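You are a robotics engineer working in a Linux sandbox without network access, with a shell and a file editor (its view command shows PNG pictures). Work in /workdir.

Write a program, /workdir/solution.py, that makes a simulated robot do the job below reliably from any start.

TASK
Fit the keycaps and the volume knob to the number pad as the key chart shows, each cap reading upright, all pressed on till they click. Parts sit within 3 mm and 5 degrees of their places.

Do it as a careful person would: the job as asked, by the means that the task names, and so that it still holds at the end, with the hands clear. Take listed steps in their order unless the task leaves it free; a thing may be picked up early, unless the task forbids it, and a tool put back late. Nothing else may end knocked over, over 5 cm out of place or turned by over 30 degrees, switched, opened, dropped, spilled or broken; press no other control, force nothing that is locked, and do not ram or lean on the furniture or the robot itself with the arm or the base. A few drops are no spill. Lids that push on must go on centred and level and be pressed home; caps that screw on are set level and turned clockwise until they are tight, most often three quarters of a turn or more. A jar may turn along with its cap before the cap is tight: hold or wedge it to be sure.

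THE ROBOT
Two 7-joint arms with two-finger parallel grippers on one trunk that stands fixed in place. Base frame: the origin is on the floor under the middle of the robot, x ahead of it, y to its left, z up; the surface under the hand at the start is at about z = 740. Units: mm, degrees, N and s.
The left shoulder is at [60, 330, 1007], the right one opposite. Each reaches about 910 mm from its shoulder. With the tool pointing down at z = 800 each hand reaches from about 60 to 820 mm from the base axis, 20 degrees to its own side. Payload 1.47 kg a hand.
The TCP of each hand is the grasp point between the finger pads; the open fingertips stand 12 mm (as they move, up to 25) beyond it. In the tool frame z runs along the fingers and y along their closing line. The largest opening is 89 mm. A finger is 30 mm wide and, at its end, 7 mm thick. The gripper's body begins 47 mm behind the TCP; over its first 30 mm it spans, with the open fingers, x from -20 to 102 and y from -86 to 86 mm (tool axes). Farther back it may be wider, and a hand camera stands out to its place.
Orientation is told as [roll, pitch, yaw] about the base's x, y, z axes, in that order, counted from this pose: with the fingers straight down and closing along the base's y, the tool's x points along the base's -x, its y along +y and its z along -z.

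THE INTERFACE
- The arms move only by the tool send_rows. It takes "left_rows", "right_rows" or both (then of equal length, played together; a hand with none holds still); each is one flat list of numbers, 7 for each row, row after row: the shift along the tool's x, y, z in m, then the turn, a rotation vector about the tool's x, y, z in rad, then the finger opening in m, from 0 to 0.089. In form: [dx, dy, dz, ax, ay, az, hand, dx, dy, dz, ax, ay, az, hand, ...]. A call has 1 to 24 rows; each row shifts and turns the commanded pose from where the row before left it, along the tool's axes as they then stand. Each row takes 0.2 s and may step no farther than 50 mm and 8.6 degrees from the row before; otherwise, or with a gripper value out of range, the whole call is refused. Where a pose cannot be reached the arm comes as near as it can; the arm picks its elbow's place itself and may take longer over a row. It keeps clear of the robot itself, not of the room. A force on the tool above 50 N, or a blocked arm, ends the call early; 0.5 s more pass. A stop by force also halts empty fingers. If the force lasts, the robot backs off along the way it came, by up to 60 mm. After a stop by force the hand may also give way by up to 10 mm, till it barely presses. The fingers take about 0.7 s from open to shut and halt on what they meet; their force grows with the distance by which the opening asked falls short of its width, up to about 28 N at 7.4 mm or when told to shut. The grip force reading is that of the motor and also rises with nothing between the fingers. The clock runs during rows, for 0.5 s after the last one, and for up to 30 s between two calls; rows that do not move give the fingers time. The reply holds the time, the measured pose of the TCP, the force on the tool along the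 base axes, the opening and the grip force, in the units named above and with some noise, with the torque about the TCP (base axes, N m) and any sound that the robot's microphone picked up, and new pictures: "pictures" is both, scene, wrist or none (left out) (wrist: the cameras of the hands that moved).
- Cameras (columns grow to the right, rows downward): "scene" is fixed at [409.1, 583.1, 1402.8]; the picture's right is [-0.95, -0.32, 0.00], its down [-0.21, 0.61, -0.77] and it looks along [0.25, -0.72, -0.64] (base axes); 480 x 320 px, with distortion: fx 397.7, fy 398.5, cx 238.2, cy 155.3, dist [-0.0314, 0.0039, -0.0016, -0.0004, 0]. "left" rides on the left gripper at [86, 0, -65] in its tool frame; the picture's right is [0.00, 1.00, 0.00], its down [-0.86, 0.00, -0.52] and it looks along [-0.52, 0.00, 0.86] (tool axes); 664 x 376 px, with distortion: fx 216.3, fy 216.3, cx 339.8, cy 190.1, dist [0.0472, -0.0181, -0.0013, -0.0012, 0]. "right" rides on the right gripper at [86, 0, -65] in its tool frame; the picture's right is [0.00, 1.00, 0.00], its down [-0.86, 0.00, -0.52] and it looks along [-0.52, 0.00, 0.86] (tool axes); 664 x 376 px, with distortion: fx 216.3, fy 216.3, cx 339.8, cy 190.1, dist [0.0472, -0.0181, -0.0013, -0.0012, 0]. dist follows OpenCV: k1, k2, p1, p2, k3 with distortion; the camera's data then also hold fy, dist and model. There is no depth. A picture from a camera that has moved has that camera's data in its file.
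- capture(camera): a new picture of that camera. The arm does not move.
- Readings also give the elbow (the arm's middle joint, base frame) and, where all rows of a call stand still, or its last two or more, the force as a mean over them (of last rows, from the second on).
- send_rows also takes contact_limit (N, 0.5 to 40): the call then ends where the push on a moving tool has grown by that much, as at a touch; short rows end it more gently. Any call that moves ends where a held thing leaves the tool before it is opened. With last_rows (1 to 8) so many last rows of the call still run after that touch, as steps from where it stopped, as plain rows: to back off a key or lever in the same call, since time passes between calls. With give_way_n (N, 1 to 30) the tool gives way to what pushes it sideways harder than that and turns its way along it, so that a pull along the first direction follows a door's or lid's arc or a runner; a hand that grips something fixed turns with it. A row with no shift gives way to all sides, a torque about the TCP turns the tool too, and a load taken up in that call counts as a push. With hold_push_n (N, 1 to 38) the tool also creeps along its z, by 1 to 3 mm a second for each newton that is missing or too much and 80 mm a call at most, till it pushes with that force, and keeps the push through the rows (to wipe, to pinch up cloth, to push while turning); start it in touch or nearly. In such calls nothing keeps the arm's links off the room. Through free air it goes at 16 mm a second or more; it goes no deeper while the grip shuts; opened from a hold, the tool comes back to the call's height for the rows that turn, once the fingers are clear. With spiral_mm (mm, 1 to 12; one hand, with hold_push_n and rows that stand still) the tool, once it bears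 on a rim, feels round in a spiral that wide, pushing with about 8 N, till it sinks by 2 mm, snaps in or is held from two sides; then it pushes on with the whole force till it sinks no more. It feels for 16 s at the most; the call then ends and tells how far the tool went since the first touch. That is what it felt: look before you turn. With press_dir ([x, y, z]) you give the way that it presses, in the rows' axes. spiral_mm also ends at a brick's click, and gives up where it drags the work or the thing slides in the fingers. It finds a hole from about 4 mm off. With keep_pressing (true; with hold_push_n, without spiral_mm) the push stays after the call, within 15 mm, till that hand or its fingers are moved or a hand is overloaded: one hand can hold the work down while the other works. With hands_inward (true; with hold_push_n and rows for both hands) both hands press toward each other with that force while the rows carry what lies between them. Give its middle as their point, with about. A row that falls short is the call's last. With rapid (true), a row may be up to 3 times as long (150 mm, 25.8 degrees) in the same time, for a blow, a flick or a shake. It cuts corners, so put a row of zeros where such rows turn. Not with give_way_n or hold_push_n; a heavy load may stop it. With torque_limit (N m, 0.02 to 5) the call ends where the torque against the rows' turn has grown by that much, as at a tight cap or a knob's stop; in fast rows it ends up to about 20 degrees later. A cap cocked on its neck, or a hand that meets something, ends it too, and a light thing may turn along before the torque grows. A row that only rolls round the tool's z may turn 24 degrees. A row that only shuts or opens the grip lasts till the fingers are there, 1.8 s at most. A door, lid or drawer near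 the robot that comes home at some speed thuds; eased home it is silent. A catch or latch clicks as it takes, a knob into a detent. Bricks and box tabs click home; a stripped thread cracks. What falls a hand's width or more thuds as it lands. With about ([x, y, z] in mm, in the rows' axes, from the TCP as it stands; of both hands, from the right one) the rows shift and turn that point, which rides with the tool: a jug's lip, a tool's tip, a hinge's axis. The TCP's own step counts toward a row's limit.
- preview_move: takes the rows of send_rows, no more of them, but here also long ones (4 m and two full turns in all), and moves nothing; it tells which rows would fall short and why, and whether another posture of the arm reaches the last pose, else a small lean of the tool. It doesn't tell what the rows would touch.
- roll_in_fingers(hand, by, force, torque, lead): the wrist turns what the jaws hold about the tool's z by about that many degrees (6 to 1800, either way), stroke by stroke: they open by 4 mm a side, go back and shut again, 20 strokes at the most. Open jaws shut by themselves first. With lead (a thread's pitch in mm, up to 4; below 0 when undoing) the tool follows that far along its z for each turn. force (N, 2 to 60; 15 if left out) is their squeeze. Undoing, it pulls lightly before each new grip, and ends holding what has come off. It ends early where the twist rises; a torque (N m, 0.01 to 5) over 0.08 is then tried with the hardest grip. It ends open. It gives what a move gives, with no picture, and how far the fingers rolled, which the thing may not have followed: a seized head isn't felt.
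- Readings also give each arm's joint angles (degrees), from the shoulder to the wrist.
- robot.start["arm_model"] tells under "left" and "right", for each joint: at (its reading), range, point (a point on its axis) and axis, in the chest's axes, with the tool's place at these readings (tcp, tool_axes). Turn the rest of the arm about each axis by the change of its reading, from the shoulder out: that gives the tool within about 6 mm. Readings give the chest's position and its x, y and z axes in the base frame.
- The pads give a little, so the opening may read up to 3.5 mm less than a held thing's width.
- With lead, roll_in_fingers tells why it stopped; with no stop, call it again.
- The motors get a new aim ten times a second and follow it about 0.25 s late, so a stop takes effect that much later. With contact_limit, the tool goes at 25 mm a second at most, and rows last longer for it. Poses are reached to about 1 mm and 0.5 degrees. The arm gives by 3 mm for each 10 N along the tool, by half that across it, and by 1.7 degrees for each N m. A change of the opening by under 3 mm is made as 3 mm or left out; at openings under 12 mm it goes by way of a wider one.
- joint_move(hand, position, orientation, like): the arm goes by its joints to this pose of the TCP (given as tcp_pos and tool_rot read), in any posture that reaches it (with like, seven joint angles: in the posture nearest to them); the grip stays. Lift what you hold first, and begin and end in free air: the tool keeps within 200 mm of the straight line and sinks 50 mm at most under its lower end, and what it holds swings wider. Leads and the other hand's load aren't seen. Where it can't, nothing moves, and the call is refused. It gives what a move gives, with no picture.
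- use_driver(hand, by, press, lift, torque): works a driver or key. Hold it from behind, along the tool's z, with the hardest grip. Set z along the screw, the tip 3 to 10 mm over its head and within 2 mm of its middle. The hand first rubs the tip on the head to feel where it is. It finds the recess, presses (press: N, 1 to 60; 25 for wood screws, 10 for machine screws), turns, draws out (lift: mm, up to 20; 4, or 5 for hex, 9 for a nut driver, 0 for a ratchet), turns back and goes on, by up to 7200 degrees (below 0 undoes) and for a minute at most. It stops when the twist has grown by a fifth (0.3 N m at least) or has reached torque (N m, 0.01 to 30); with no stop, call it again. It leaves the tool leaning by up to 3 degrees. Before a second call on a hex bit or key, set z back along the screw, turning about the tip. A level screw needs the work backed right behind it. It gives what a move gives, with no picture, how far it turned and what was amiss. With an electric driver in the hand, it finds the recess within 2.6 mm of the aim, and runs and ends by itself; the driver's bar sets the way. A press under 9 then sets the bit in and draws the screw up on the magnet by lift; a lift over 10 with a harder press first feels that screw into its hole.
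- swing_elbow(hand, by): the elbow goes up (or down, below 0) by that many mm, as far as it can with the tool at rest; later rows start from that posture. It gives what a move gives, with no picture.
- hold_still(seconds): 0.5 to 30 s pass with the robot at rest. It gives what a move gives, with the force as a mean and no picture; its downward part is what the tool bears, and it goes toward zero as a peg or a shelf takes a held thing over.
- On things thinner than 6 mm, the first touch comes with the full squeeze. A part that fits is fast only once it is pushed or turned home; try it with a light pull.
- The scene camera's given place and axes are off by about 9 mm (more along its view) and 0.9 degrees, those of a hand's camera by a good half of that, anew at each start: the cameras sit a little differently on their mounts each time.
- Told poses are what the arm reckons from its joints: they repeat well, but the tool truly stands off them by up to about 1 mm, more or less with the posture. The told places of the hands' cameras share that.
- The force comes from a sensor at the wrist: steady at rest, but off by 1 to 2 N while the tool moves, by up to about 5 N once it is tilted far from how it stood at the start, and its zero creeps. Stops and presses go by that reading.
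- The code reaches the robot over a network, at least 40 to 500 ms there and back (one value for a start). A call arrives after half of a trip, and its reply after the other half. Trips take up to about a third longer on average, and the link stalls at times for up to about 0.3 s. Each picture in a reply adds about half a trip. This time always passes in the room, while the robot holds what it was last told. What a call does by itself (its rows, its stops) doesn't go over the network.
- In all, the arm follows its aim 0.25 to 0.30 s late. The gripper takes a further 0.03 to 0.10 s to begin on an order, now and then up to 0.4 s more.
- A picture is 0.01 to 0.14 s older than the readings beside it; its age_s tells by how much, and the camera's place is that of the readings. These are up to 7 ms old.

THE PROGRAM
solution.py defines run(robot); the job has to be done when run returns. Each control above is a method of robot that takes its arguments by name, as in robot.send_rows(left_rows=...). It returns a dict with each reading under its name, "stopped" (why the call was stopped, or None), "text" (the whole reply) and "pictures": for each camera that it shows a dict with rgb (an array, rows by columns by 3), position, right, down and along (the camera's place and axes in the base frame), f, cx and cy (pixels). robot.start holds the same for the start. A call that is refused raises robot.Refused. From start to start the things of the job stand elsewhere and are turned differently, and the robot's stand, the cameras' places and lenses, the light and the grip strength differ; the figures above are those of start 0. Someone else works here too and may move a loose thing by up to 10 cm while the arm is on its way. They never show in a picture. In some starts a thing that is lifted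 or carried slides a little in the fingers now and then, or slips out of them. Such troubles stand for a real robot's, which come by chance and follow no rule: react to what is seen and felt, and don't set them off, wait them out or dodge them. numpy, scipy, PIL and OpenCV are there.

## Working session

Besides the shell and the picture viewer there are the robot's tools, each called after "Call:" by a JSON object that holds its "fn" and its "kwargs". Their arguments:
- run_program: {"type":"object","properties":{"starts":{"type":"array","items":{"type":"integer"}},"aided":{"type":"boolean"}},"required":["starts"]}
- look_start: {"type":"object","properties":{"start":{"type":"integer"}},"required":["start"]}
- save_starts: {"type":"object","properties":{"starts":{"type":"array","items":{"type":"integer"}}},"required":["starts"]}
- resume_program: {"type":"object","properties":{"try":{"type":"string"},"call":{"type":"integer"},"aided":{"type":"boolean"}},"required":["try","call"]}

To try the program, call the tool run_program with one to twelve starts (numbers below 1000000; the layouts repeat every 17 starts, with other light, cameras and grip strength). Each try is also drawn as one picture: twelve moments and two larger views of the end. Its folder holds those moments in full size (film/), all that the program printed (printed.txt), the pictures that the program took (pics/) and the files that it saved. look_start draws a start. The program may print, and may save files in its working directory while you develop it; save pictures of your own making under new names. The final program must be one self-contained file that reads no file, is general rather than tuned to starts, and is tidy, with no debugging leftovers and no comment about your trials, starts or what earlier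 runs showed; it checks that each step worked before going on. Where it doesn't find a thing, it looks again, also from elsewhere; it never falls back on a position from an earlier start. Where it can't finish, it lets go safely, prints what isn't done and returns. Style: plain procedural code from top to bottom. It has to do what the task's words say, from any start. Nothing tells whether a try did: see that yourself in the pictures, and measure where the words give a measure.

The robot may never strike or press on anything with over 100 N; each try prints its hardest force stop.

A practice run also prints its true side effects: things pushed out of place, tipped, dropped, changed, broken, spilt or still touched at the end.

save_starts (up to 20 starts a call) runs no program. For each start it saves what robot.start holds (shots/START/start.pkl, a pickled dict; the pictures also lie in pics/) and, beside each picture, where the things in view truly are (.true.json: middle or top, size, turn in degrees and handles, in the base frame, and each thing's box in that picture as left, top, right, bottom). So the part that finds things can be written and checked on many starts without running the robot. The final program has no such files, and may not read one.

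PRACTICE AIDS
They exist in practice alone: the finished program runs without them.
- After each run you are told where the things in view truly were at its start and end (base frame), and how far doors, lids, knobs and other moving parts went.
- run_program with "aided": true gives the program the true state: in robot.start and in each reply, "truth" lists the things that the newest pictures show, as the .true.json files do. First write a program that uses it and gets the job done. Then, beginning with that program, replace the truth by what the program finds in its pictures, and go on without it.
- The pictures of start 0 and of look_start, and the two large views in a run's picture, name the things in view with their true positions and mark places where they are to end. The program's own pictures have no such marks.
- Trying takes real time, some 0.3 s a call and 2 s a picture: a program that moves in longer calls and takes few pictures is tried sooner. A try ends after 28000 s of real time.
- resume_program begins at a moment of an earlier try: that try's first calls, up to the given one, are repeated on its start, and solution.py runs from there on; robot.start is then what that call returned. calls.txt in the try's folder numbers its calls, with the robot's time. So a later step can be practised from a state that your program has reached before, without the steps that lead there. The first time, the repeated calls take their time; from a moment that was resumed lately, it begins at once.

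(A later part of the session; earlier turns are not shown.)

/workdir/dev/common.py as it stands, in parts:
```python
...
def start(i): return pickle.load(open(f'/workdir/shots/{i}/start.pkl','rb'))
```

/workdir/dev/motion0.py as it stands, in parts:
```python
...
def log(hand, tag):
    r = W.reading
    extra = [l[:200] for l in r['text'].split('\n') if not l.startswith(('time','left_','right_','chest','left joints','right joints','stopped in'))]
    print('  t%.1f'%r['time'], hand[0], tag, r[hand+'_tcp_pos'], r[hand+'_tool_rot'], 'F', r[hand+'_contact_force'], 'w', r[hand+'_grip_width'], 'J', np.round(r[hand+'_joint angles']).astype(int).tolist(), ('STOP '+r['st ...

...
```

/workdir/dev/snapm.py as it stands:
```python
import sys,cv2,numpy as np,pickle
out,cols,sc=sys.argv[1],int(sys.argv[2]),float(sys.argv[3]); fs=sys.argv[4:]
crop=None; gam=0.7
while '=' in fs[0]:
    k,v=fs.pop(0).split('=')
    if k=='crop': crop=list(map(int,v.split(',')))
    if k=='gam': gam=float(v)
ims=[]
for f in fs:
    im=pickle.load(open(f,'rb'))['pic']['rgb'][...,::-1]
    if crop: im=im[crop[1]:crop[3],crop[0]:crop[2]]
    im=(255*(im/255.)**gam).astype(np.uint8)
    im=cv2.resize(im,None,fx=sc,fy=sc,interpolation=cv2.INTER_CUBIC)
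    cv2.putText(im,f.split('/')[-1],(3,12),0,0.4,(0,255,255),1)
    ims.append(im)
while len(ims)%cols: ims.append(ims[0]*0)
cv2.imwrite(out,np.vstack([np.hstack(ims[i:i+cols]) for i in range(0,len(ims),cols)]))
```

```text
  t47.3 l park [450.4, 520.3, 948.9] [0.1, -0.1, 90.1] F [-0.1, -0.2, -0.1] w 88.7 J [52, -21, -72, 125, -22, 63, -98]  
  t48.7 r rise [449.5, -520.3, 949.9] [0.0, 0.0, -90.0] F [-0.5, 0.0, -0.8] w 88.7 J [46, -16, -68, 126, -17, 62, -102]  
  t50.9 r straighten [ -6.  16.   0. 106.   0.  58. -96.] [596.9, -386.4, 909.4] [-0.2, 0.1, -89.9] F [-0.2, -0.3, -0.2] w 88.7 J [-6, 16, 0, 106, 0, 58, -96]  
  t52.3 r travel [589.7, -386.7, 930.4] [0.2, 0.1, -89.9] F [-0.6, 0.1, -0.8] w 88.7 J [-6, 14, 0, 106, 0, 60, -96]  
  t54.6 r travel [590.1, -225.8, 930.2] [0.2, 0.0, -90.0] F [-0.5, -0.1, -0.8] w 88.7 J [5, 15, 7, 104, -2, 61, -77]  
  t57.0 r travel [590.3, -66.3, 929.7] [0.1, -0.1, -90.1] F [-0.4, -0.3, -0.2] w 88.7 J [17, 26, 12, 89, -6, 66, -60]  
  t60.1 r travel [520.2, -237.4, 820.2] [0.0, 0.1, -40.5] F [-0.5, 0.2, -0.4] w 88.7 J [-3, 13, 14, 128, -5, 40, -125]  
  t64.0 r travel [463.5, -184.3, 814.8] [0.1, -0.1, -110.6] F [-0.3, -0.4, -0.7] w 88.7 J [9, 7, 11, 137, -2, 36, -48]  
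  t67.6 r travel [435.9, -252.7, 850.5] [0.0, 0.1, -170.6] F [-0.2, -0.1, -0.3] w 88.7 J [5, -6, 6, 144, 1, 41, 1]  
  t71.1 r travel [464.8, -113.1, 814.8] [0.1, 0.1, 129.4] F [-0.1, 0.0, -0.4] w 88.7 J [16, 12, 12, 130, -4, 38, 82]  
  t74.7 r travel [464.7, -182.1, 840.1] [-0.1, -0.1, 69.7] F [-0.7, 0.3, -0.3] w 88.7 J [16, 4, 4, 135, 0, 41, 131]  
  t77.4 r travel [635.9, -39.6, 815.1] [-0.1, 0.1, 83.5] F [-0.8, 0.0, -0.7] w 88.7 J [22, 44, 6, 80, -5, 57, 126]  
  t80.1 r travel [469.6, -147.5, 814.9] [0.1, 0.0, 79.5] F [-0.4, 0.0, -0.6] w 88.7 J [18, 10, 6, 132, -2, 38, 126]  
  t83.1 r travel [666.5, 6.6, 814.1] [0.2, 0.2, 86.1] F [-0.8, -0.2, -0.1] w 88.7 J [26, 57, 5, 57, -5, 67, 125]  
  t88.4 r travel [547.4, -198.0, 860.0] [0.0, 0.2, -164.8] F [-0.4, -0.1, -0.5] w 88.7 J [-10, 16, 27, 118, -9, 48, 7]  
  t93.0 r travel [578.5, -215.4, 860.2] [0.0, -0.1, -74.8] F [-0.4, -0.1, -0.3] w 88.7 J [-24, 24, 40, 111, -19, 52, -80]  
  t96.5 r travel [557.7, -187.6, 840.0] [0.1, 0.0, -14.7] F [-0.4, -0.3, -0.3] w 88.7 J [-30, 27, 50, 115, -27, 50, -130]  
  t97.6 r  [557.6, -188.1, 880.4] [0.1, 0.0, -14.7] F [-0.4, -0.4, -0.3] w 88.7 J [-33, 23, 54, 113, -22, 55, -134]  
  t101.6 r park [449.9, -520.4, 950.1] [0.0, 0.2, -89.9] F [-0.5, -0.2, -0.6] w 88.7 J [-67, -7, 39, 126, 6, 60, -121]

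start 16: the program ran to its end; ended at 98 s after 80 calls; force stops 0; side effects: none; picture: runs/014_start16/film.png
truly, at the start (base frame, mm): number pad middle [693.0, 324.0, 754.0], turned -127.0 degrees; volume knob middle [749.0, -253.0, 747.0], turned -89.0 degrees; seven keycap middle [708.0, -94.0, 746.0], turned 12.0 degrees; eight keycap middle [678.0, -58.0, 746.0], turned 170.0 degrees; nine keycap middle [662.0, 71.0, 746.0], turned 161.0 degrees; minus keycap middle [704.0, 13.0, 746.0], turned 80.0 degrees; four keycap middle [498.0, 280.0, 746.0], turned -50.0 degrees; five keycap middle [481.0, 94.0, 746.0], turned -22.0 degrees; six keycap middle [586.0, 34.0, 746.0], turned 16.0 degrees; plus keycap middle [534.0, -44.0, 746.0], turned 68.0 degrees; one keycap middle [769.0, 108.0, 746.0], turned 105.0 degrees; two keycap middle [647.0, -6.0, 746.0], turned -29.0 degrees; three keycap middle [707.0, -155.0, 746.0], turned 9.0 degrees; enter keycap middle [530.0, -120.0, 746.0], turned -4.0 degrees; zero keycap middle [819.0, 328.0, 746.0], turned -47.0 degrees; point keycap middle [624.0, -45.0, 746.0], turned -62.0 degrees
truly, at the end (base frame, mm): number pad middle [693.0, 324.0, 754.0], turned -127.0 degrees; nine keycap middle [662.0, 71.0, 746.0], turned 161.0 degrees; four keycap middle [498.0, 280.0, 746.0], turned -50.0 degrees; five keycap middle [481.0, 94.0, 746.0], turned -22.0 degrees; one keycap middle [769.0, 108.0, 746.0], turned 105.0 degrees; zero keycap middle [819.0, 328.0, 746.0], turned -47.0 degrees; thumb nut middle [518.0, 530.0, 746.0], turned 90.0 degrees; thumb nut middle [510.0, 585.0, 746.0], turned 90.0 degrees; clip-on fan middle [610.0, 515.0, 747.0], turned -96.0 degrees; battery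 shell middle [615.0, -480.0, 748.0], turned -90.0 degrees; boot stick middle [632.0, 604.0, 767.0], turned -180.0 degrees; radio card middle [666.0, 604.0, 759.0], turned -90.0 degrees; large foam holder middle [670.0, 630.0, 745.0], turned -90.0 degrees; copper heat sink middle [705.0, 515.0, 751.0], turned -86.0 degrees; memory module middle [704.0, 630.0, 759.0], turned -180.0 degrees; cell rest middle [660.0, -685.0, 743.0], turned -90.0 degrees
27.4, 49.5, 850.1] [0.1, 0.1, 160.5] F [0.1, 0.2, 0.2] w 88.9 J [28, 8, 9, 128, -2, 44, 19]  
  t34.9 l travel [406.0, 95.2, 815.1] [0.2, -0.1, -139.4] F [-0.1, 0.1, 0.2] w 88.9 J [30, 5, 4, 139, 0, 36, 75]  
  t38.4 l travel [481.6, 87.6, 839.8] [0.1, -0.1, -79.3] F [-0.4, 0.3, 0.0] w 88.9 J [32, 13, -2, 123, 1, 44, 130]  
  t47.2 l travel [692.6, 350.8, 860.2] [0.2, -0.3, 89.5] F [-0.1, 0.1, 0.2] w 88.9 J [-14, 39, 16, 81, -12, 62, -86]  
  t50.8 l travel [681.0, 317.1, 840.5] [0.2, -0.1, 29.7] F [0.4, 0.0, 0.0] w 88.9 J [-18, 40, 26, 86, -19, 59, -138]  
  t51.8 l  [680.4, 316.6, 880.0] [0.1, 0.0, 29.3] F [0.1, 0.6, -0.1] w 88.9 J [-19, 37, 27, 84, -18, 64, -139]  
  t55.3 l park [450.2, 520.1, 950.3] [-0.2, 0.0, 89.8] F [0.4, 0.2, 0.1] w 88.9 J [-40, -6, 14, 126, 2, 59, -118]  
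  t57.9 r travel [590.2, -385.6, 929.7] [-0.1, 0.1, -90.0] F [-0.2, -0.2, 0.2] w 88.9 J [33, 18, -43, 105, 14, 62, -106]  
  t60.3 r travel [590.0, -226.1, 929.7] [-0.1, 0.1, -90.0] F [-0.4, -0.1, 0.1] w 88.9 J [46, 19, -39, 104, 14, 62, -88]  
  t62.6 r travel [590.6, -65.9, 929.4] [-0.1, 0.1, -90.0] F [-0.2, 0.1, 0.3] w 88.9 J [52, 29, -33, 89, 17, 67, -74]  
  t65.9 r travel [591.9, -165.4, 819.7] [-0.1, -0.5, -35.8] F [-0.3, -0.3, 0.2] w 88.9 J [39, 29, -24, 106, 15, 48, -137]  
  t69.9 r travel [530.9, -116.2, 815.5] [0.1, -0.2, -105.9] F [-0.2, 0.0, 0.3] w 88.9 J [60, 26, -38, 116, 22, 45, -65]  
  t73.4 r travel [509.7, -187.3, 848.9] [-0.2, 0.2, -165.9] F [-0.1, 0.1, 0.1] w 88.9 J [73, 18, -58, 126, 21, 47, -12]  
  t76.9 r travel [526.9, -45.2, 814.8] [0.2, -0.2, 134.2] F [0.2, -0.1, 0.2] w 88.9 J [78, 40, -54, 107, 40, 55, 51]  
  t80.5 r travel [531.2, -114.0, 840.5] [-0.2, 0.0, 74.1] F [-0.3, 0.2, -0.1] w 88.9 J [85, 42, -70, 113, 46, 60, 100]  
  t82.2 r rise [531.5, -114.0, 900.1] [-0.2, 0.0, 74.1] F [-0.3, -0.1, 0.0] w 88.9 J [89, 38, -76, 110, 40, 66, 103]  
  t84.5 r straighten [ 35.  17.   0. 106.   0.  58. 124.] [504.1, -22.6, 910.6] [-0.2, 0.0, 90.9] F [-0.1, 0.1, 0.0] w 88.9 J [35, 16, 0, 106, 0, 58, 124]  
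  t86.5 r travel [532.9, -3.5, 814.4] [0.3, -0.2, 91.4] F [0.1, 0.1, 0.1] w 88.9 J [35, 30, 0, 102, 1, 48, 123]  
  t88.4 r travel [534.1, -79.2, 815.3] [0.2, -0.2, 84.1] F [0.0, 0.0, -0.1] w 88.9 J [31, 24, -3, 112, 2, 44, 122]  
  t89.7 r  [534.1, -79.3, 879.6] [0.0, 0.0, 84.1] F [0.0, -0.4, 0.6] w 88.9 J [31, 18, -4, 109, 1, 53, 123]  
  t98.2 r park [451.0, -520.4, 951.0] [0.0, 0.0, -89.8] F [-0.2, 0.1, 0.1] w 88.9 J [5, -6, -30, 126, -4, 60, -113]

start 24: the program ran to its end; ended at 106 s after 81 calls; force stops 0; side effects: none; picture: runs/014_start24/film.png
truly, at the start (base frame, mm): number pad middle [702.0, -177.0, 754.0], turned 2.0 degrees; volume knob middle [493.0, -98.0, 747.0], turned 137.0 degrees; seven keycap middle [509.0, -22.0, 746.0], turned 116.0 degrees; eight keycap middle [562.0, -184.0, 746.0], turned -43.0 degrees; nine keycap middle [501.0, -390.0, 746.0], turned -133.0 degrees; minus keycap middle [541.0, -269.0, 746.0], turned -25.0 degrees; four keycap middle [515.0, 80.0, 746.0], turned -19.0 degrees; five keycap middle [700.0, 123.0, 746.0], turned 178.0 degrees; six keycap middle [642.0, -330.0, 746.0], turned 35.0 degrees; plus keycap middle [387.0, -213.0, 746.0], turned 113.0 degrees; one keycap middle [683.0, 9.0, 746.0], turned 23.0 degrees; two keycap middle [439.0, -203.0, 746.0], turned 154.0 degrees; three keycap middle [490.0, 33.0, 746.0], turned -3.0 degrees; enter keycap middle [619.0, -74.0, 746.0], turned 130.0 degrees; zero keycap middle [381.0, 102.0, 746.0], turned 56.0 degrees; point keycap middle [467.0, 112.0, 746.0], turned -75.0 degrees
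truly, at the end (base frame, mm): number pad middle [702.0, -177.0, 754.0], turned 2.0 degrees; volume knob middle [493.0, -98.0, 747.0], turned 137.0 degrees; seven keycap middle [509.0, -22.0, 746.0], turned 116.0 degrees; eight keycap middle [562.0, -184.0, 746.0], turned -43.0 degrees; nine keycap middle [501.0, -390.0, 746.0], turned -133.0 degrees; minus keycap middle [541.0, -269.0, 746.0], turned -25.0 degrees; four keycap middle [515.0, 80.0, 746.0], turned -19.0 degrees; five keycap middle [700.0, 123.0, 746.0], turned 178.0 degrees; six keycap middle [642.0, -330.0, 746.0], turned 35.0 degrees; plus keycap middle [387.0, -213.0, 746.0], turned 113.0 degrees; one keycap middle [683.0, 9.0, 746.0], turned 23.0 degrees; two keycap middle [439.0, -203.0, 746.0], turned 154.0 degrees; three keycap middle [490.0, 33.0, 746.0], turned -3.0 degrees; enter keycap middle [619.0, -74.0, 746.0], turned 130.0 degrees; zero keycap middle [381.0, 102.0, 746.0], turned 56.0 degrees; point keycap middle [467.0, 112.0, 746.0], turned -75.0 degrees
 112.0, 815.0] [-0.1, 0.0, -138.3] F [-0.2, -0.2, 0.0] w 88.8 J [37, 2, -3, 143, 0, 35, 75]  
  t38.3 l travel [468.8, 106.0, 839.7] [-0.1, 0.0, -78.4] F [-0.1, 0.3, 0.0] w 88.8 J [36, 10, -8, 128, 2, 43, 129]  
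  t39.6 l  [468.8, 106.1, 880.2] [-0.1, -0.1, -78.4] F [0.1, -0.3, -0.1] w 88.8 J [36, 6, -8, 125, 1, 49, 129]  
  t48.5 l park [449.3, 519.8, 949.7] [0.1, 0.1, 90.2] F [-0.1, 0.0, -0.1] w 88.8 J [34, -11, -58, 126, -11, 60, -107]  
  t50.0 r rise [449.8, -520.0, 949.6] [0.0, 0.1, -90.0] F [0.1, 0.0, 0.0] w 88.8 J [61, -34, -76, 124, -35, 70, -88]  
  t52.5 r straighten [ -6.  16.   0. 106.   0.  58. -96.] [597.4, -386.7, 910.0] [0.1, -0.2, -90.1] F [0.2, -0.1, 0.1] w 88.8 J [-6, 16, 0, 106, 0, 58, -96]  
  t54.1 r travel [589.9, -386.3, 930.2] [0.0, 0.3, -90.1] F [0.1, 0.1, -0.1] w 88.8 J [-6, 14, 0, 106, 0, 60, -96]  
  t56.7 r travel [588.9, -225.8, 930.1] [0.0, 0.3, -90.1] F [0.0, -0.1, -0.1] w 88.8 J [5, 15, 7, 104, -2, 61, -78]  
  t59.3 r travel [589.5, -66.1, 930.5] [0.2, -0.1, -89.7] F [0.0, 0.1, -0.2] w 88.8 J [17, 26, 12, 90, -6, 65, -60]  
  t62.6 r travel [616.4, -236.5, 819.5] [-0.3, 0.2, -43.6] F [0.0, 0.1, 0.0] w 88.8 J [-3, 29, 15, 104, -10, 48, -121]  
  t66.8 r travel [563.4, -180.4, 815.4] [0.0, 0.1, -113.7] F [0.1, 0.0, 0.0] w 88.8 J [12, 22, 5, 115, -3, 43, -48]  
  t70.6 r travel [532.6, -247.4, 850.0] [0.2, 0.0, -173.8] F [0.2, 0.1, -0.3] w 88.8 J [14, 11, -5, 124, 1, 45, 3]  
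  t74.4 r travel [568.8, -109.0, 814.9] [0.0, -0.2, 126.2] F [0.0, 0.1, 0.0] w 88.8 J [32, 27, -10, 107, 6, 46, 73]  
  t78.2 r travel [564.3, -178.4, 840.8] [0.1, 0.1, 66.0] F [0.1, 0.0, 0.0] w 88.8 J [37, 21, -22, 113, 11, 48, 123]  
  t80.1 r travel [557.2, -231.1, 814.5] [0.0, 0.0, 67.2] F [0.1, 0.1, 0.2] w 88.8 J [33, 21, -23, 119, 12, 42, 116]  
  t82.9 r travel [394.1, -172.6, 814.5] [-0.1, 0.1, 79.7] F [0.3, -0.1, 0.0] w 88.8 J [44, -3, -18, 149, -2, 34, 127]  
  t85.5 r travel [494.1, -57.2, 814.6] [0.2, 0.1, 88.2] F [0.0, 0.0, -0.2] w 88.8 J [44, 21, -13, 118, 7, 43, 119]  
  t88.0 r travel [622.8, -32.3, 815.3] [-0.1, -0.1, 84.8] F [-0.3, -0.1, -0.2] w 88.8 J [38, 42, -14, 83, 12, 56, 117]  
  t100.2 r travel [687.7, -173.0, 840.2] [0.1, -0.2, -16.5] F [-0.1, 0.1, 0.1] w 88.8 J [-8, 46, 32, 77, -25, 63, -136]  
  t101.4 r  [688.1, -173.1, 879.8] [0.0, 0.1, -16.5] F [0.0, 0.3, -0.5] w 88.8 J [-7, 44, 33, 74, -24, 69, -137]  
  t105.6 r park [449.1, -520.0, 950.3] [0.0, 0.1, -90.1] F [0.2, 0.2, -0.1] w 88.8 J [-43, -6, 16, 126, 2, 60, -118]

start 29: the program ran to its end; ended at 124 s after 82 calls; force stops 0; side effects: none; picture: runs/014_start29/film.png
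truly, at the start (base frame, mm): number pad middle [649.0, -57.0, 754.0], turned -176.0 degrees; volume knob middle [524.0, -86.0, 747.0], turned 57.0 degrees; seven keycap middle [559.0, 247.0, 746.0], turned 109.0 degrees; eight keycap middle [715.0, 50.0, 746.0], turned -103.0 degrees; nine keycap middle [514.0, -182.0, 746.0], turned 17.0 degrees; minus keycap middle [567.0, -142.0, 746.0], turned -90.0 degrees; four keycap middle [605.0, 110.0, 746.0], turned 67.0 degrees; five keycap middle [567.0, -94.0, 746.0], turned 143.0 degrees; six keycap middle [445.0, -1.0, 746.0], turned 161.0 degrees; plus keycap middle [462.0, -116.0, 746.0], turned 142.0 degrees; one keycap middle [560.0, 2.0, 746.0], turned 171.0 degrees; two keycap middle [647.0, 176.0, 746.0], turned -142.0 degrees; three keycap middle [584.0, 44.0, 746.0], turned 12.0 degrees; enter keycap middle [490.0, -20.0, 746.0], turned -27.0 degrees; zero keycap middle [535.0, 203.0, 746.0], turned -33.0 degrees; point keycap middle [663.0, 73.0, 746.0], turned 74.0 degrees
truly, at the end (base frame, mm): number pad middle [649.0, -57.0, 754.0], turned -176.0 degrees; volume knob middle [524.0, -86.0, 747.0], turned 57.0 degrees; seven keycap middle [559.0, 247.0, 746.0], turned 109.0 degrees; eight keycap middle [715.0, 50.0, 746.0], turned -103.0 degrees; nine keycap middle [514.0, -182.0, 746.0], turned 17.0 degrees; minus keycap middle [567.0, -142.0, 746.0], turned -90.0 degrees; four keycap middle [605.0, 110.0, 746.0], turned 67.0 degrees; five keycap middle [567.0, -94.0, 746.0], turned 143.0 degrees; six keycap middle [445.0, -1.0, 746.0], turned 161.0 degrees; plus keycap middle [462.0, -116.0, 746.0], turned 142.0 degrees; one keycap middle [560.0, 2.0, 746.0], turned 171.0 degrees; two keycap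 middle [647.0, 176.0, 746.0], turned -142.0 degrees; three keycap middle [584.0, 44.0, 746.0], turned 12.0 degrees; enter keycap middle [490.0, -20.0, 746.0], turned -27.0 degrees; zero keycap middle [535.0, 203.0, 746.0], turned -33.0 degrees; point keycap middle [663.0, 73.0, 746.0], turned 74.0 degrees
 
  t39.9 l travel [461.9, 185.6, 814.7] [0.1, -0.1, -124.7] F [0.1, 0.2, -0.3] w 88.8 J [58, 8, -38, 137, 9, 37, 68]  
  t44.5 l travel [537.1, 197.8, 840.1] [-0.2, 0.0, -65.2] F [-0.1, 0.5, 0.0] w 88.8 J [59, 20, -45, 120, 20, 47, 116]  
  t46.2 l  [536.9, 197.3, 880.3] [0.2, 0.1, -64.7] F [0.2, -0.1, 0.1] w 88.8 J [61, 16, -48, 119, 14, 52, 120]  
  t56.1 l park [449.9, 520.3, 949.7] [-0.2, 0.0, 90.0] F [0.2, 0.2, 0.0] w 88.8 J [55, -25, -74, 125, -27, 65, -95]  
  t59.3 r travel [589.9, -385.9, 930.0] [0.0, -0.1, -90.0] F [0.0, 0.1, 0.0] w 88.8 J [-40, 17, 38, 106, -12, 61, -88]  
  t62.6 r travel [589.8, -225.4, 930.7] [0.0, -0.1, -90.0] F [0.1, -0.1, 0.1] w 88.8 J [-25, 19, 41, 104, -14, 62, -69]  
  t66.0 r travel [590.1, -66.3, 930.6] [0.0, -0.1, -90.0] F [-0.2, 0.1, 0.6] w 88.8 J [-6, 32, 42, 89, -22, 68, -50]  
  t70.1 r travel [570.5, -233.0, 819.9] [0.1, 0.1, -42.0] F [0.0, 0.0, 0.2] w 88.8 J [-33, 29, 47, 115, -29, 48, -108]  
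  t75.0 r travel [515.6, -177.6, 814.8] [0.1, 0.2, -111.9] F [0.2, -0.1, 0.1] w 88.8 J [-18, 19, 37, 125, -17, 41, -37]  
  t79.6 r travel [486.9, -246.3, 849.7] [-0.2, 0.0, -172.1] F [-0.1, 0.3, 0.0] w 88.8 J [-19, 4, 30, 134, -3, 43, 5]  
  t84.2 r travel [518.1, -106.3, 814.6] [0.3, -0.1, 128.0] F [0.3, 0.1, 0.3] w 88.8 J [1, 22, 26, 118, -14, 43, 88]  
  t88.7 r travel [515.6, -176.4, 840.5] [0.0, -0.1, 68.1] F [0.1, 0.3, 0.2] w 88.8 J [3, 13, 16, 124, -5, 44, 134]  
  t91.8 r travel [573.9, -101.6, 815.3] [0.3, 0.0, 80.4] F [-0.1, 0.2, 0.1] w 88.8 J [7, 30, 19, 105, -12, 48, 132]  
  t94.9 r travel [463.8, -75.0, 815.3] [-0.1, 0.2, 88.0] F [0.3, -0.1, 0.3] w 88.8 J [10, 16, 23, 126, -10, 40, 132]  
  t97.7 r travel [525.8, -45.6, 815.5] [-0.1, 0.2, 87.9] F [0.1, 0.0, 0.1] w 88.8 J [13, 27, 20, 109, -13, 46, 132]  
  t100.6 r travel [485.5, 20.8, 815.4] [0.1, -0.2, 95.7] F [0.4, -0.1, 0.2] w 88.8 J [17, 28, 25, 108, -16, 47, 134]  
  t107.0 r travel [625.2, -67.2, 859.6] [-0.2, 0.0, -155.1] F [0.0, 0.0, 0.2] w 88.8 J [-5, 43, 42, 84, -30, 64, 17]  
  t112.4 r travel [660.7, -80.9, 860.3] [0.0, 0.0, -65.2] F [-0.3, 0.1, 0.2] w 88.8 J [-10, 54, 53, 73, -43, 73, -71]  
  t117.0 r travel [634.7, -55.1, 840.1] [0.1, 0.0, -5.2] F [0.0, -0.1, 0.3] w 88.8 J [-13, 58, 61, 78, -51, 73, -124]  
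  t118.7 r  [634.6, -54.8, 880.4] [0.1, 0.0, -5.2] F [-0.1, -0.1, 0.1] w 88.8 J [-13, 55, 63, 76, -48, 77, -125]  
  t123.7 r park [449.8, -520.3, 949.5] [0.1, 0.2, -90.0] F [-0.1, 0.3, 0.3] w 88.8 J [-121, 30, 105, 124, -32, 67, -91]

start 19: the program ran to its end; ended at 125 s after 86 calls; force stops 0; side effects: none; picture: runs/014_start19/film.png
truly, at the start (base frame, mm): number pad middle [675.0, 18.0, 754.0], turned -20.0 degrees; volume knob middle [533.0, -19.0, 747.0], turned -17.0 degrees; seven keycap middle [727.0, 152.0, 746.0], turned -169.0 degrees; eight keycap middle [538.0, 177.0, 746.0], turned -53.0 degrees; nine keycap middle [449.0, -74.0, 746.0], turned -93.0 degrees; minus keycap middle [483.0, 210.0, 746.0], turned 12.0 degrees; four keycap middle [634.0, 243.0, 746.0], turned 96.0 degrees; five keycap middle [490.0, -44.0, 746.0], turned -81.0 degrees; six keycap middle [646.0, -231.0, 746.0], turned -134.0 degrees; plus keycap middle [492.0, -89.0, 746.0], turned 4.0 degrees; one keycap middle [472.0, 4.0, 746.0], turned -130.0 degrees; two keycap middle [665.0, 200.0, 746.0], turned -144.0 degrees; three keycap middle [731.0, -177.0, 746.0], turned -79.0 degrees; enter keycap middle [548.0, -111.0, 746.0], turned 32.0 degrees; zero keycap middle [366.0, 168.0, 746.0], turned 54.0 degrees; point keycap middle [541.0, 66.0, 746.0], turned 159.0 degrees
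truly, at the end (base frame, mm): number pad middle [675.0, 18.0, 754.0], turned -20.0 degrees; volume knob middle [533.0, -19.0, 747.0], turned -17.0 degrees; seven keycap middle [727.0, 152.0, 746.0], turned -169.0 degrees; eight keycap middle [538.0, 177.0, 746.0], turned -53.0 degrees; nine keycap middle [449.0, -74.0, 746.0], turned -93.0 degrees; minus keycap middle [483.0, 210.0, 746.0], turned 12.0 degrees; four keycap middle [634.0, 243.0, 746.0], turned 96.0 degrees; five keycap middle [490.0, -44.0, 746.0], turned -81.0 degrees; six keycap middle [646.0, -231.0, 746.0], turned -134.0 degrees; plus keycap middle [492.0, -89.0, 746.0], turned 4.0 degrees; one keycap middle [472.0, 4.0, 746.0], turned -130.0 degrees; two keycap middle [665.0, 200.0, 746.0], turned -144.0 degrees; three keycap middle [731.0, -177.0, 746.0], turned -79.0 degrees; enter keycap middle [548.0, -111.0, 746.0], turned 32.0 degrees; zero keycap middle [366.0, 168.0, 746.0], turned 54.0 degrees; point keycap middle [541.0, 66.0, 746.0], turned 159.0 degrees
 [493.7, 170.1, 815.2] [-0.1, 0.1, -75.9] F [-0.2, -0.2, -0.2] w 88.8 J [75, 22, -56, 128, 27, 42, 105]  
  t53.7 l travel [651.2, 30.2, 860.4] [0.0, 0.0, 153.3] F [-0.2, 0.1, 0.1] w 88.8 J [40, 46, -21, 70, 16, 67, -8]  
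  t59.1 l travel [686.8, 41.3, 860.5] [-0.1, -0.2, 62.9] F [-0.3, -0.1, 0.0] w 88.8 J [27, 53, -5, 56, 4, 71, -94]  
  t63.5 l travel [660.7, 17.2, 840.3] [0.0, -0.1, 3.0] F [-0.3, 0.0, 0.2] w 88.8 J [25, 50, 5, 65, -4, 66, -148]  
  t65.2 l  [660.5, 17.4, 879.9] [0.0, 0.0, 3.0] F [-0.3, 0.3, -0.3] w 88.8 J [25, 48, 5, 62, -4, 71, -148]  
  t70.5 l park [450.5, 520.5, 950.0] [-0.2, 0.0, 90.0] F [-0.1, 0.1, 0.0] w 88.8 J [-6, -6, -20, 126, -2, 59, -114]  
  t72.5 r rise [449.7, -519.9, 950.4] [-0.1, -0.1, -89.9] F [-0.1, 0.0, 0.1] w 88.8 J [54, -23, -73, 125, -24, 64, -97]  
  t75.0 r straighten [ -6.  16.   0. 106.   0.  58. -96.] [597.3, -386.6, 909.1] [-0.2, 0.1, -90.2] F [0.0, 0.1, 0.0] w 88.8 J [-6, 17, 0, 106, 0, 58, -96]  
  t76.9 r travel [589.5, -386.5, 931.0] [0.2, -0.3, -89.7] F [0.0, 0.0, 0.0] w 88.8 J [-6, 14, 0, 106, 0, 60, -96]  
  t80.2 r travel [590.0, -225.9, 930.4] [-0.1, 0.1, -89.9] F [0.0, 0.0, 0.0] w 88.8 J [5, 15, 7, 104, -2, 61, -78]  
  t83.4 r travel [589.6, -66.0, 930.7] [-0.1, 0.1, -89.9] F [0.3, 0.0, 0.2] w 88.8 J [17, 26, 12, 89, -5, 66, -60]  
  t87.6 r travel [610.1, -155.4, 819.9] [0.0, -0.3, -36.0] F [0.1, -0.1, 0.3] w 88.8 J [2, 31, 18, 101, -12, 49, -118]  
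  t92.3 r travel [548.8, -107.2, 815.0] [0.0, 0.0, -105.7] F [0.2, -0.1, -0.1] w 88.8 J [17, 24, 8, 112, -4, 44, -47]  
  t96.6 r travel [527.2, -177.8, 849.8] [0.0, 0.1, -165.9] F [0.1, 0.1, 0.0] w 88.8 J [20, 13, -2, 122, 1, 46, 4]  
  t101.2 r travel [544.8, -36.4, 814.5] [0.0, -0.1, 134.3] F [-0.1, -0.1, 0.1] w 88.8 J [37, 29, -6, 104, 4, 47, 74]  
  t105.6 r travel [549.3, -105.6, 840.7] [-0.1, -0.2, 74.4] F [0.0, 0.0, 0.0] w 88.8 J [44, 23, -21, 111, 11, 48, 123]  
  t108.4 r travel [492.9, -47.6, 814.6] [0.1, 0.0, 89.1] F [0.1, 0.0, -0.1] w 88.8 J [48, 22, -16, 117, 9, 43, 118]  
  t111.1 r travel [530.6, 22.2, 815.3] [0.2, 0.0, 93.2] F [0.2, 0.0, 0.3] w 88.8 J [48, 33, -13, 98, 10, 50, 118]  
  t113.9 r travel [552.0, -70.5, 815.6] [-0.3, -0.2, 84.2] F [-0.1, 0.2, -0.2] w 88.8 J [43, 28, -17, 107, 11, 46, 116]  
  t115.8 r  [551.9, -70.4, 879.6] [0.1, 0.1, 84.2] F [-0.2, 0.2, -0.3] w 88.8 J [44, 22, -18, 104, 8, 55, 118]  
  t125.0 r park [449.6, -519.7, 951.0] [-0.3, -0.1, -90.1] F [0.0, 0.1, -0.1] w 88.8 J [21, -8, -45, 126, -7, 60, -110]
```

```bash
cd /workdir && cat > dev/cam.py <<'E'
import numpy as np, cv2
from types import SimpleNamespace
from scipy.spatial.transform import Rotation
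from scipy.optimize import least_squares
UP = np.array([0.0, 0.0, 1.0])
def wrap(a):
    return (a + 180.0) % 360.0 - 180.0
def turn_z(deg):
    return Rotation.from_euler("z", deg, degrees=True).as_matrix()
def mounted(picture, mount):
    told = np.array([picture["right"], picture["down"], picture["along"]]).T
    return SimpleNamespace(
        picture=picture, rgb=picture["rgb"].astype(np.float32), at=picture["position"] + told @ mount[:3],
        axes=told @ Rotation.from_rotvec(mount[3:], degrees=True).as_matrix(),
        lens=np.array([[picture["f"], 0, picture["cx"]], [0, picture["fy"], picture["cy"]], [0, 0, 1]]), dist=np.array(picture["dist"], float))
def project(view, points):
    local = (np.asarray(points, float) - view.at) @ view.axes
    depth = np.maximum(local[..., 2], 0.3 * np.linalg.norm(local, axis=-1))
    x, y = local[..., 0] / depth, local[..., 1] / depth
    k1, k2, p1, p2, k3 = view.dist
    r2 = np.minimum(x * x + y * y, 3.6)
    gain = 1 + r2 * (k1 + r2 * (k2 + r2 * k3))
    bent = np.stack([x * gain + 2 * p1 * x * y + p2 * (r2 + 2 * x * x), y * gain + p1 * (r2 + 2 * y * y) + 2 * p2 * x * y], -1)
    return bent * view.lens.diagonal()[:2] + view.lens[:2, 2]
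def cast(view, pixels, z):
    flat = cv2.undistortPoints(np.reshape(pixels, (-1, 1, 2)).astype(float), view.lens, view.dist)[:, 0]
    rays = np.c_[flat, np.ones(len(flat))] @ view.axes.T
    return view.at + rays * ((z - view.at[2]) / rays[:, 2:])
def grid(centre, axes, half, scale):
    across, down = (np.arange(-round(h * scale), round(h * scale) + 1) / scale for h in half)
    return centre + across[None, :, None] * axes[:, 0] - down[:, None, None] * axes[:, 1]
def sample(image, pixels):
    return cv2.remap(image, pixels.astype(np.float32), None, cv2.INTER_CUBIC, borderMode=cv2.BORDER_REPLICATE)
E
cat > dev/data.py <<'E'
import glob,pickle,numpy as np
def snaps(run,pat=''):
    out=[]
    for f in sorted(glob.glob('/workdir/runs/%s/snap_*%s*.pkl'%(run,pat))):
        s=pickle.load(open(f,'rb')); s['file']=f; s['T']={t['name'].split()[0]:t for t in s['truth'] or [] if 'keycap' in t['name'] or t['name'] in('number pad','volume knob')}; out.append(s)
    return out
RUNS=['014_start%d'%i for i in (0,6,9,22,28,30,31,25,16,24,29,19)]
E
python dev/snapm.py v/a.png 4 0.5 gam=1 $(for i in 0 6 9 22 28 30 31 25 16 24 29 19; do ls runs/014_start$i/snap_001* runs/014_start$i/snap_003*; done)
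```

```text
(no output)
```

View /workdir/v/a.png

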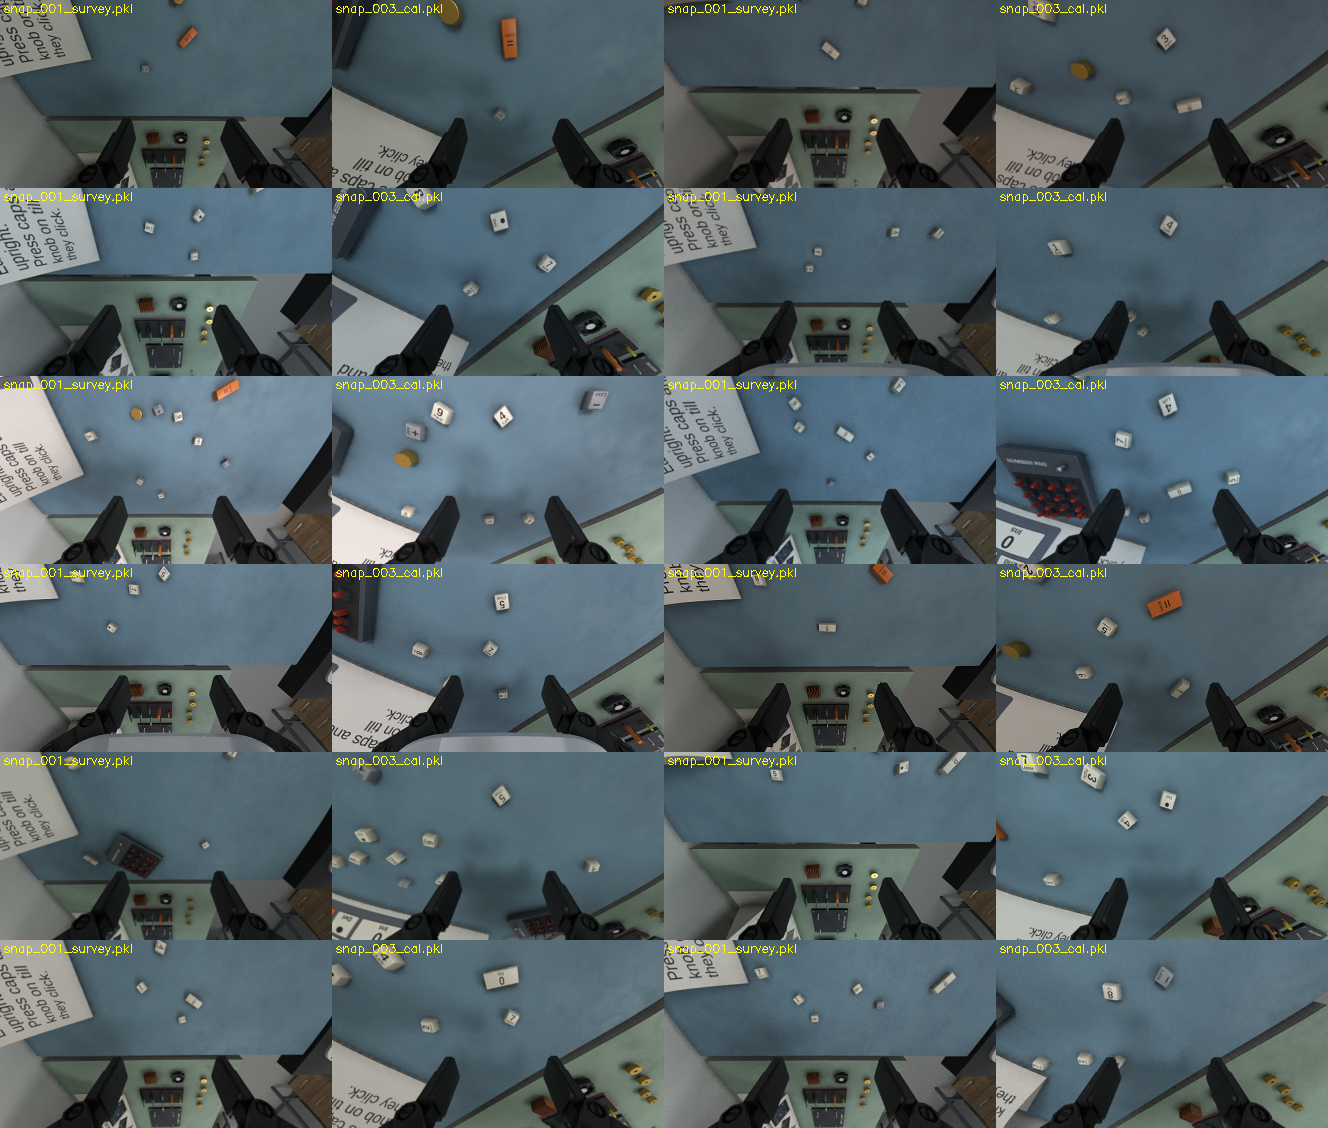

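```bash
cd /workdir && cat > dev/t2.py <<'E'
import sys,os; sys.path.insert(0,'/workdir/dev')
from cam import *; from data import *; from common import *
np.set_printoptions(precision=2,suppress=True,linewidth=200)
TD=np.diag([-1.,1,-1]); rows=[]
for i in sorted(map(int,os.listdir('shots'))):
    s=start(i)
    for h in ('left','right'):
        p=s['pictures'][h]; R=Rotation.from_euler('xyz',s[h+'_tool_rot'],degrees=True).as_matrix()@TD
        rows.append(np.r_[R.T@(p['position']-s[h+'_tcp_pos']),R.T@p['along'],R.T@p['right'],p['f'],p['cx'],p['cy'],p['dist'][:2],p['rgb'].shape[:2]])
rows=np.array(rows); print(rows.min(0)); print(rows.max(0))
for r in RUNS:
    out={}
    for s in snaps(r,'survey'):
        v=mounted(s['pic'],np.zeros(6)); L=np.log(cv2.GaussianBlur(v.rgb,(0,0),1.0)+4)
        f=np.dstack([L[...,2]-L[...,0],L[...,1]-(L[...,0]+L[...,2])/2,L.mean(2)])
        for n,t in s['T'].items():
            u=project(v,[*t['centre'][:2],750])
            if not(20<u[1]<200 and 100<u[0]<560): continue
            g=project(v,grid(np.r_[t['centre'][:2],748],np.eye(3),(30,30),1)); P=sample(f,g)
            if n=='number': out.setdefault('pad',[]).append(np.median(P.reshape(-1,3),0)); continue
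            bg=np.median(P.reshape(-1,3),0); out.setdefault('bg',[]).append(bg)
            d=cv2.blur(P[...,0],(7,7))[20:41,20:41]; j=np.unravel_index(d.argmin(),d.shape)
            k='grey' if n in('plus','minus') else n if n in('enter','volume') else 'white'
            out.setdefault(k,[]).append(cv2.blur(P,(7,7))[20+j[0],20+j[1]]-bg)
    print(r,'bg',np.min(out['bg'],0),np.max(out['bg'],0),*[f'{k} {np.mean(out[k],0)}' for k in('white','grey','volume','enter','pad') if k in out])
E
python dev/t2.py
```

```text
[ 84.9   -1.41 -65.4   -0.52  -0.     0.85  -0.     1.    -0.   216.3  339.8  190.1    0.05  -0.02 376.   664.  ]
[ 87.9    1.46 -64.5   -0.51   0.     0.86   0.     1.     0.   216.3  339.8  190.1    0.05  -0.02 376.   664.  ]
014_start0 bg [0.29 0.06 4.28] [0.36 0.08 4.58] white [-0.41 -0.03  0.37] grey [-0.29 -0.05  0.11] volume [-1.36  0.22 -0.16] enter [-1.63  0.   -0.19] pad [0.06 0.   3.35]
014_start6 bg [0.24 0.03 4.21] [0.31 0.05 4.64] white [-0.42 -0.03  0.34] grey [-0.28 -0.06  0.14] volume [-1.37  0.23 -0.21] enter [-1.56 -0.   -0.45] pad [ 0.01 -0.02  4.05]
014_start9 bg [0.27 0.04 4.24] [0.42 0.07 4.91] white [-0.41 -0.03  0.35] grey [-0.27 -0.05  0.18] volume [-1.16  0.24 -0.5 ] enter [-1.29 -0.07  0.06] pad [ 0.1  -0.01  3.68]
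014_start22 bg [0.27 0.03 4.17] [0.37 0.07 4.64] white [-0.41 -0.02  0.36] grey [-0.27 -0.05  0.19] volume [-1.36  0.22 -0.01] enter [-1.67 -0.   -0.05] pad [-0.   -0.04  3.09]
014_start28 bg [0.24 0.03 4.49] [0.32 0.05 5.03] white [-0.41 -0.03  0.38] grey [-0.26 -0.05  0.12] volume [-1.34  0.21 -0.21] enter [-1.41 -0.03 -0.29] pad [ 0.01 -0.04  3.85]
014_start30 bg [0.34 0.04 4.59] [0.48 0.07 4.89] white [-0.41 -0.03  0.36] grey [-0.28 -0.05  0.17] volume [-1.33  0.21 -0.15] enter [-1.38 -0.05 -0.11] pad [ 0.16 -0.02  3.71]
014_start31 bg [0.27 0.04 4.22] [0.33 0.06 4.83] white [-0.42 -0.03  0.38] grey [-0.26 -0.05  0.18] volume [-1.37  0.22 -0.01] enter [-1.68  0.02  0.11] pad [-0.   -0.03  3.2 ]
014_start25 bg [0.25 0.04 4.19] [0.35 0.07 4.56] white [-0.42 -0.03  0.31] grey [-0.26 -0.05  0.16] volume [-1.37  0.23 -0.11] enter [-1.61 -0.   -0.17] pad [ 0.08 -0.01  3.53]
014_start16 bg [0.28 0.06 4.07] [0.34 0.1  4.69] white [-0.42 -0.03  0.35] grey [-0.27 -0.05  0.12] volume [-1.38  0.21  0.11] enter [-1.59  0.   -0.23] pad [0.05 0.   3.57]
014_start24 bg [0.24 0.05 4.38] [0.37 0.08 4.77] white [-0.41 -0.03  0.33] grey [-0.26 -0.05  0.18] volume [-1.24  0.2   0.3 ] enter [-1.63  0.   -0.08] pad [-0.   -0.02  3.44]
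014_start29 bg [0.26 0.05 4.48] [0.33 0.07 4.71] white [-0.41 -0.03  0.29] grey [-0.26 -0.05  0.22] volume [-1.3   0.22  0.12] enter [-1.5  -0.02 -0.25] pad [ 0.04 -0.01  3.47]
014_start19 bg [0.22 0.04 4.43] [0.33 0.06 4.73] white [-0.4  -0.03  0.37] grey [-0.25 -0.04  0.08] volume [-1.22  0.21  0.35] enter [-1.63  0.01 -0.13] pad [ 0.01 -0.02  3.61]
```

```bash
cd /workdir && cat > dev/t3.py <<'E'
import sys,os; sys.path.insert(0,'/workdir/dev')
from cam import *; from data import *
XS=np.arange(200,1000.,2); YS=np.arange(-600,600.,2)
CELLS=np.stack(np.meshgrid(XS,YS,indexing='ij'),-1)
def tints(view,blue=None):
    light=np.log(cv2.GaussianBlur(view.rgb,(0,0),0.9)+4)
    t=np.dstack([light[...,2]-light[...,0],light[...,1]-(light[...,0]+light[...,2])/2,light.mean(2)])
    up=t[:210:3,::3].reshape(-1,3)
    blue=np.percentile(up[:,0],80) if blue is None else blue
    return t-np.median(up[abs(up[:,0]-blue)<0.1],0)
ims=[]
for r in RUNS:
    best=np.full(CELLS.shape[:2],9.); M=np.zeros(CELLS.shape[:2]+(3,),np.uint8); tall=np.zeros(CELLS.shape[:2],bool); T={}
    for s in snaps(r,'survey'):
        T.update(s['T'])
        v=mounted(s['pic'],np.zeros(6)); t=tints(v)
        P=np.dstack([CELLS,np.full(CELLS.shape[:2],743.)]); u=project(v,P)
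        slant=np.linalg.norm(P[...,:2]-v.at[:2],axis=-1)/(v.at[2]-743)
        seen=(u[...,0]>2)&(u[...,0]<661)&(u[...,1]>2)&(u[...,1]<210)&(slant<1.5)
        f=sample(t,u); other=(f[...,0]<-0.14)&seen
        white=(other&(f[...,2]>-0.15)&(f[...,1]<0.02)).astype(np.uint8)
        white=cv2.morphologyEx(cv2.morphologyEx(white,cv2.MORPH_CLOSE,np.ones((7,7))),cv2.MORPH_OPEN,np.ones((15,15)))
        n,l,st,_=cv2.connectedComponentsWithStats(white)
        tall|=(st[:,4]*4>6000)[l]&(l>0)
        use=seen&(slant<best); best[use]=slant[use]
        c=np.clip(255*(sample(v.rgb,u).clip(0,255)/255)**.7,0,255).astype(np.uint8)[...,::-1].copy(); c[~other]//=3
        M[use]=c[use]
    foot=np.where(tall.any(0),XS[tall.argmax(0)],990)
    M[np.searchsorted(XS,foot),np.arange(len(YS))]=(0,0,255)
    for n,t in T.items(): cv2.circle(M,(int((t['centre'][1]+600)/2),int((t['centre'][0]-200)/2)),10,(0,255,0))
    ims.append(M[::-1,::-1][20:360,40:560])
cv2.imwrite('v/a.png',np.vstack([np.hstack(ims[i:i+3]) for i in range(0,12,3)]))
E
python dev/t3.py
```

```text
(no output)
```

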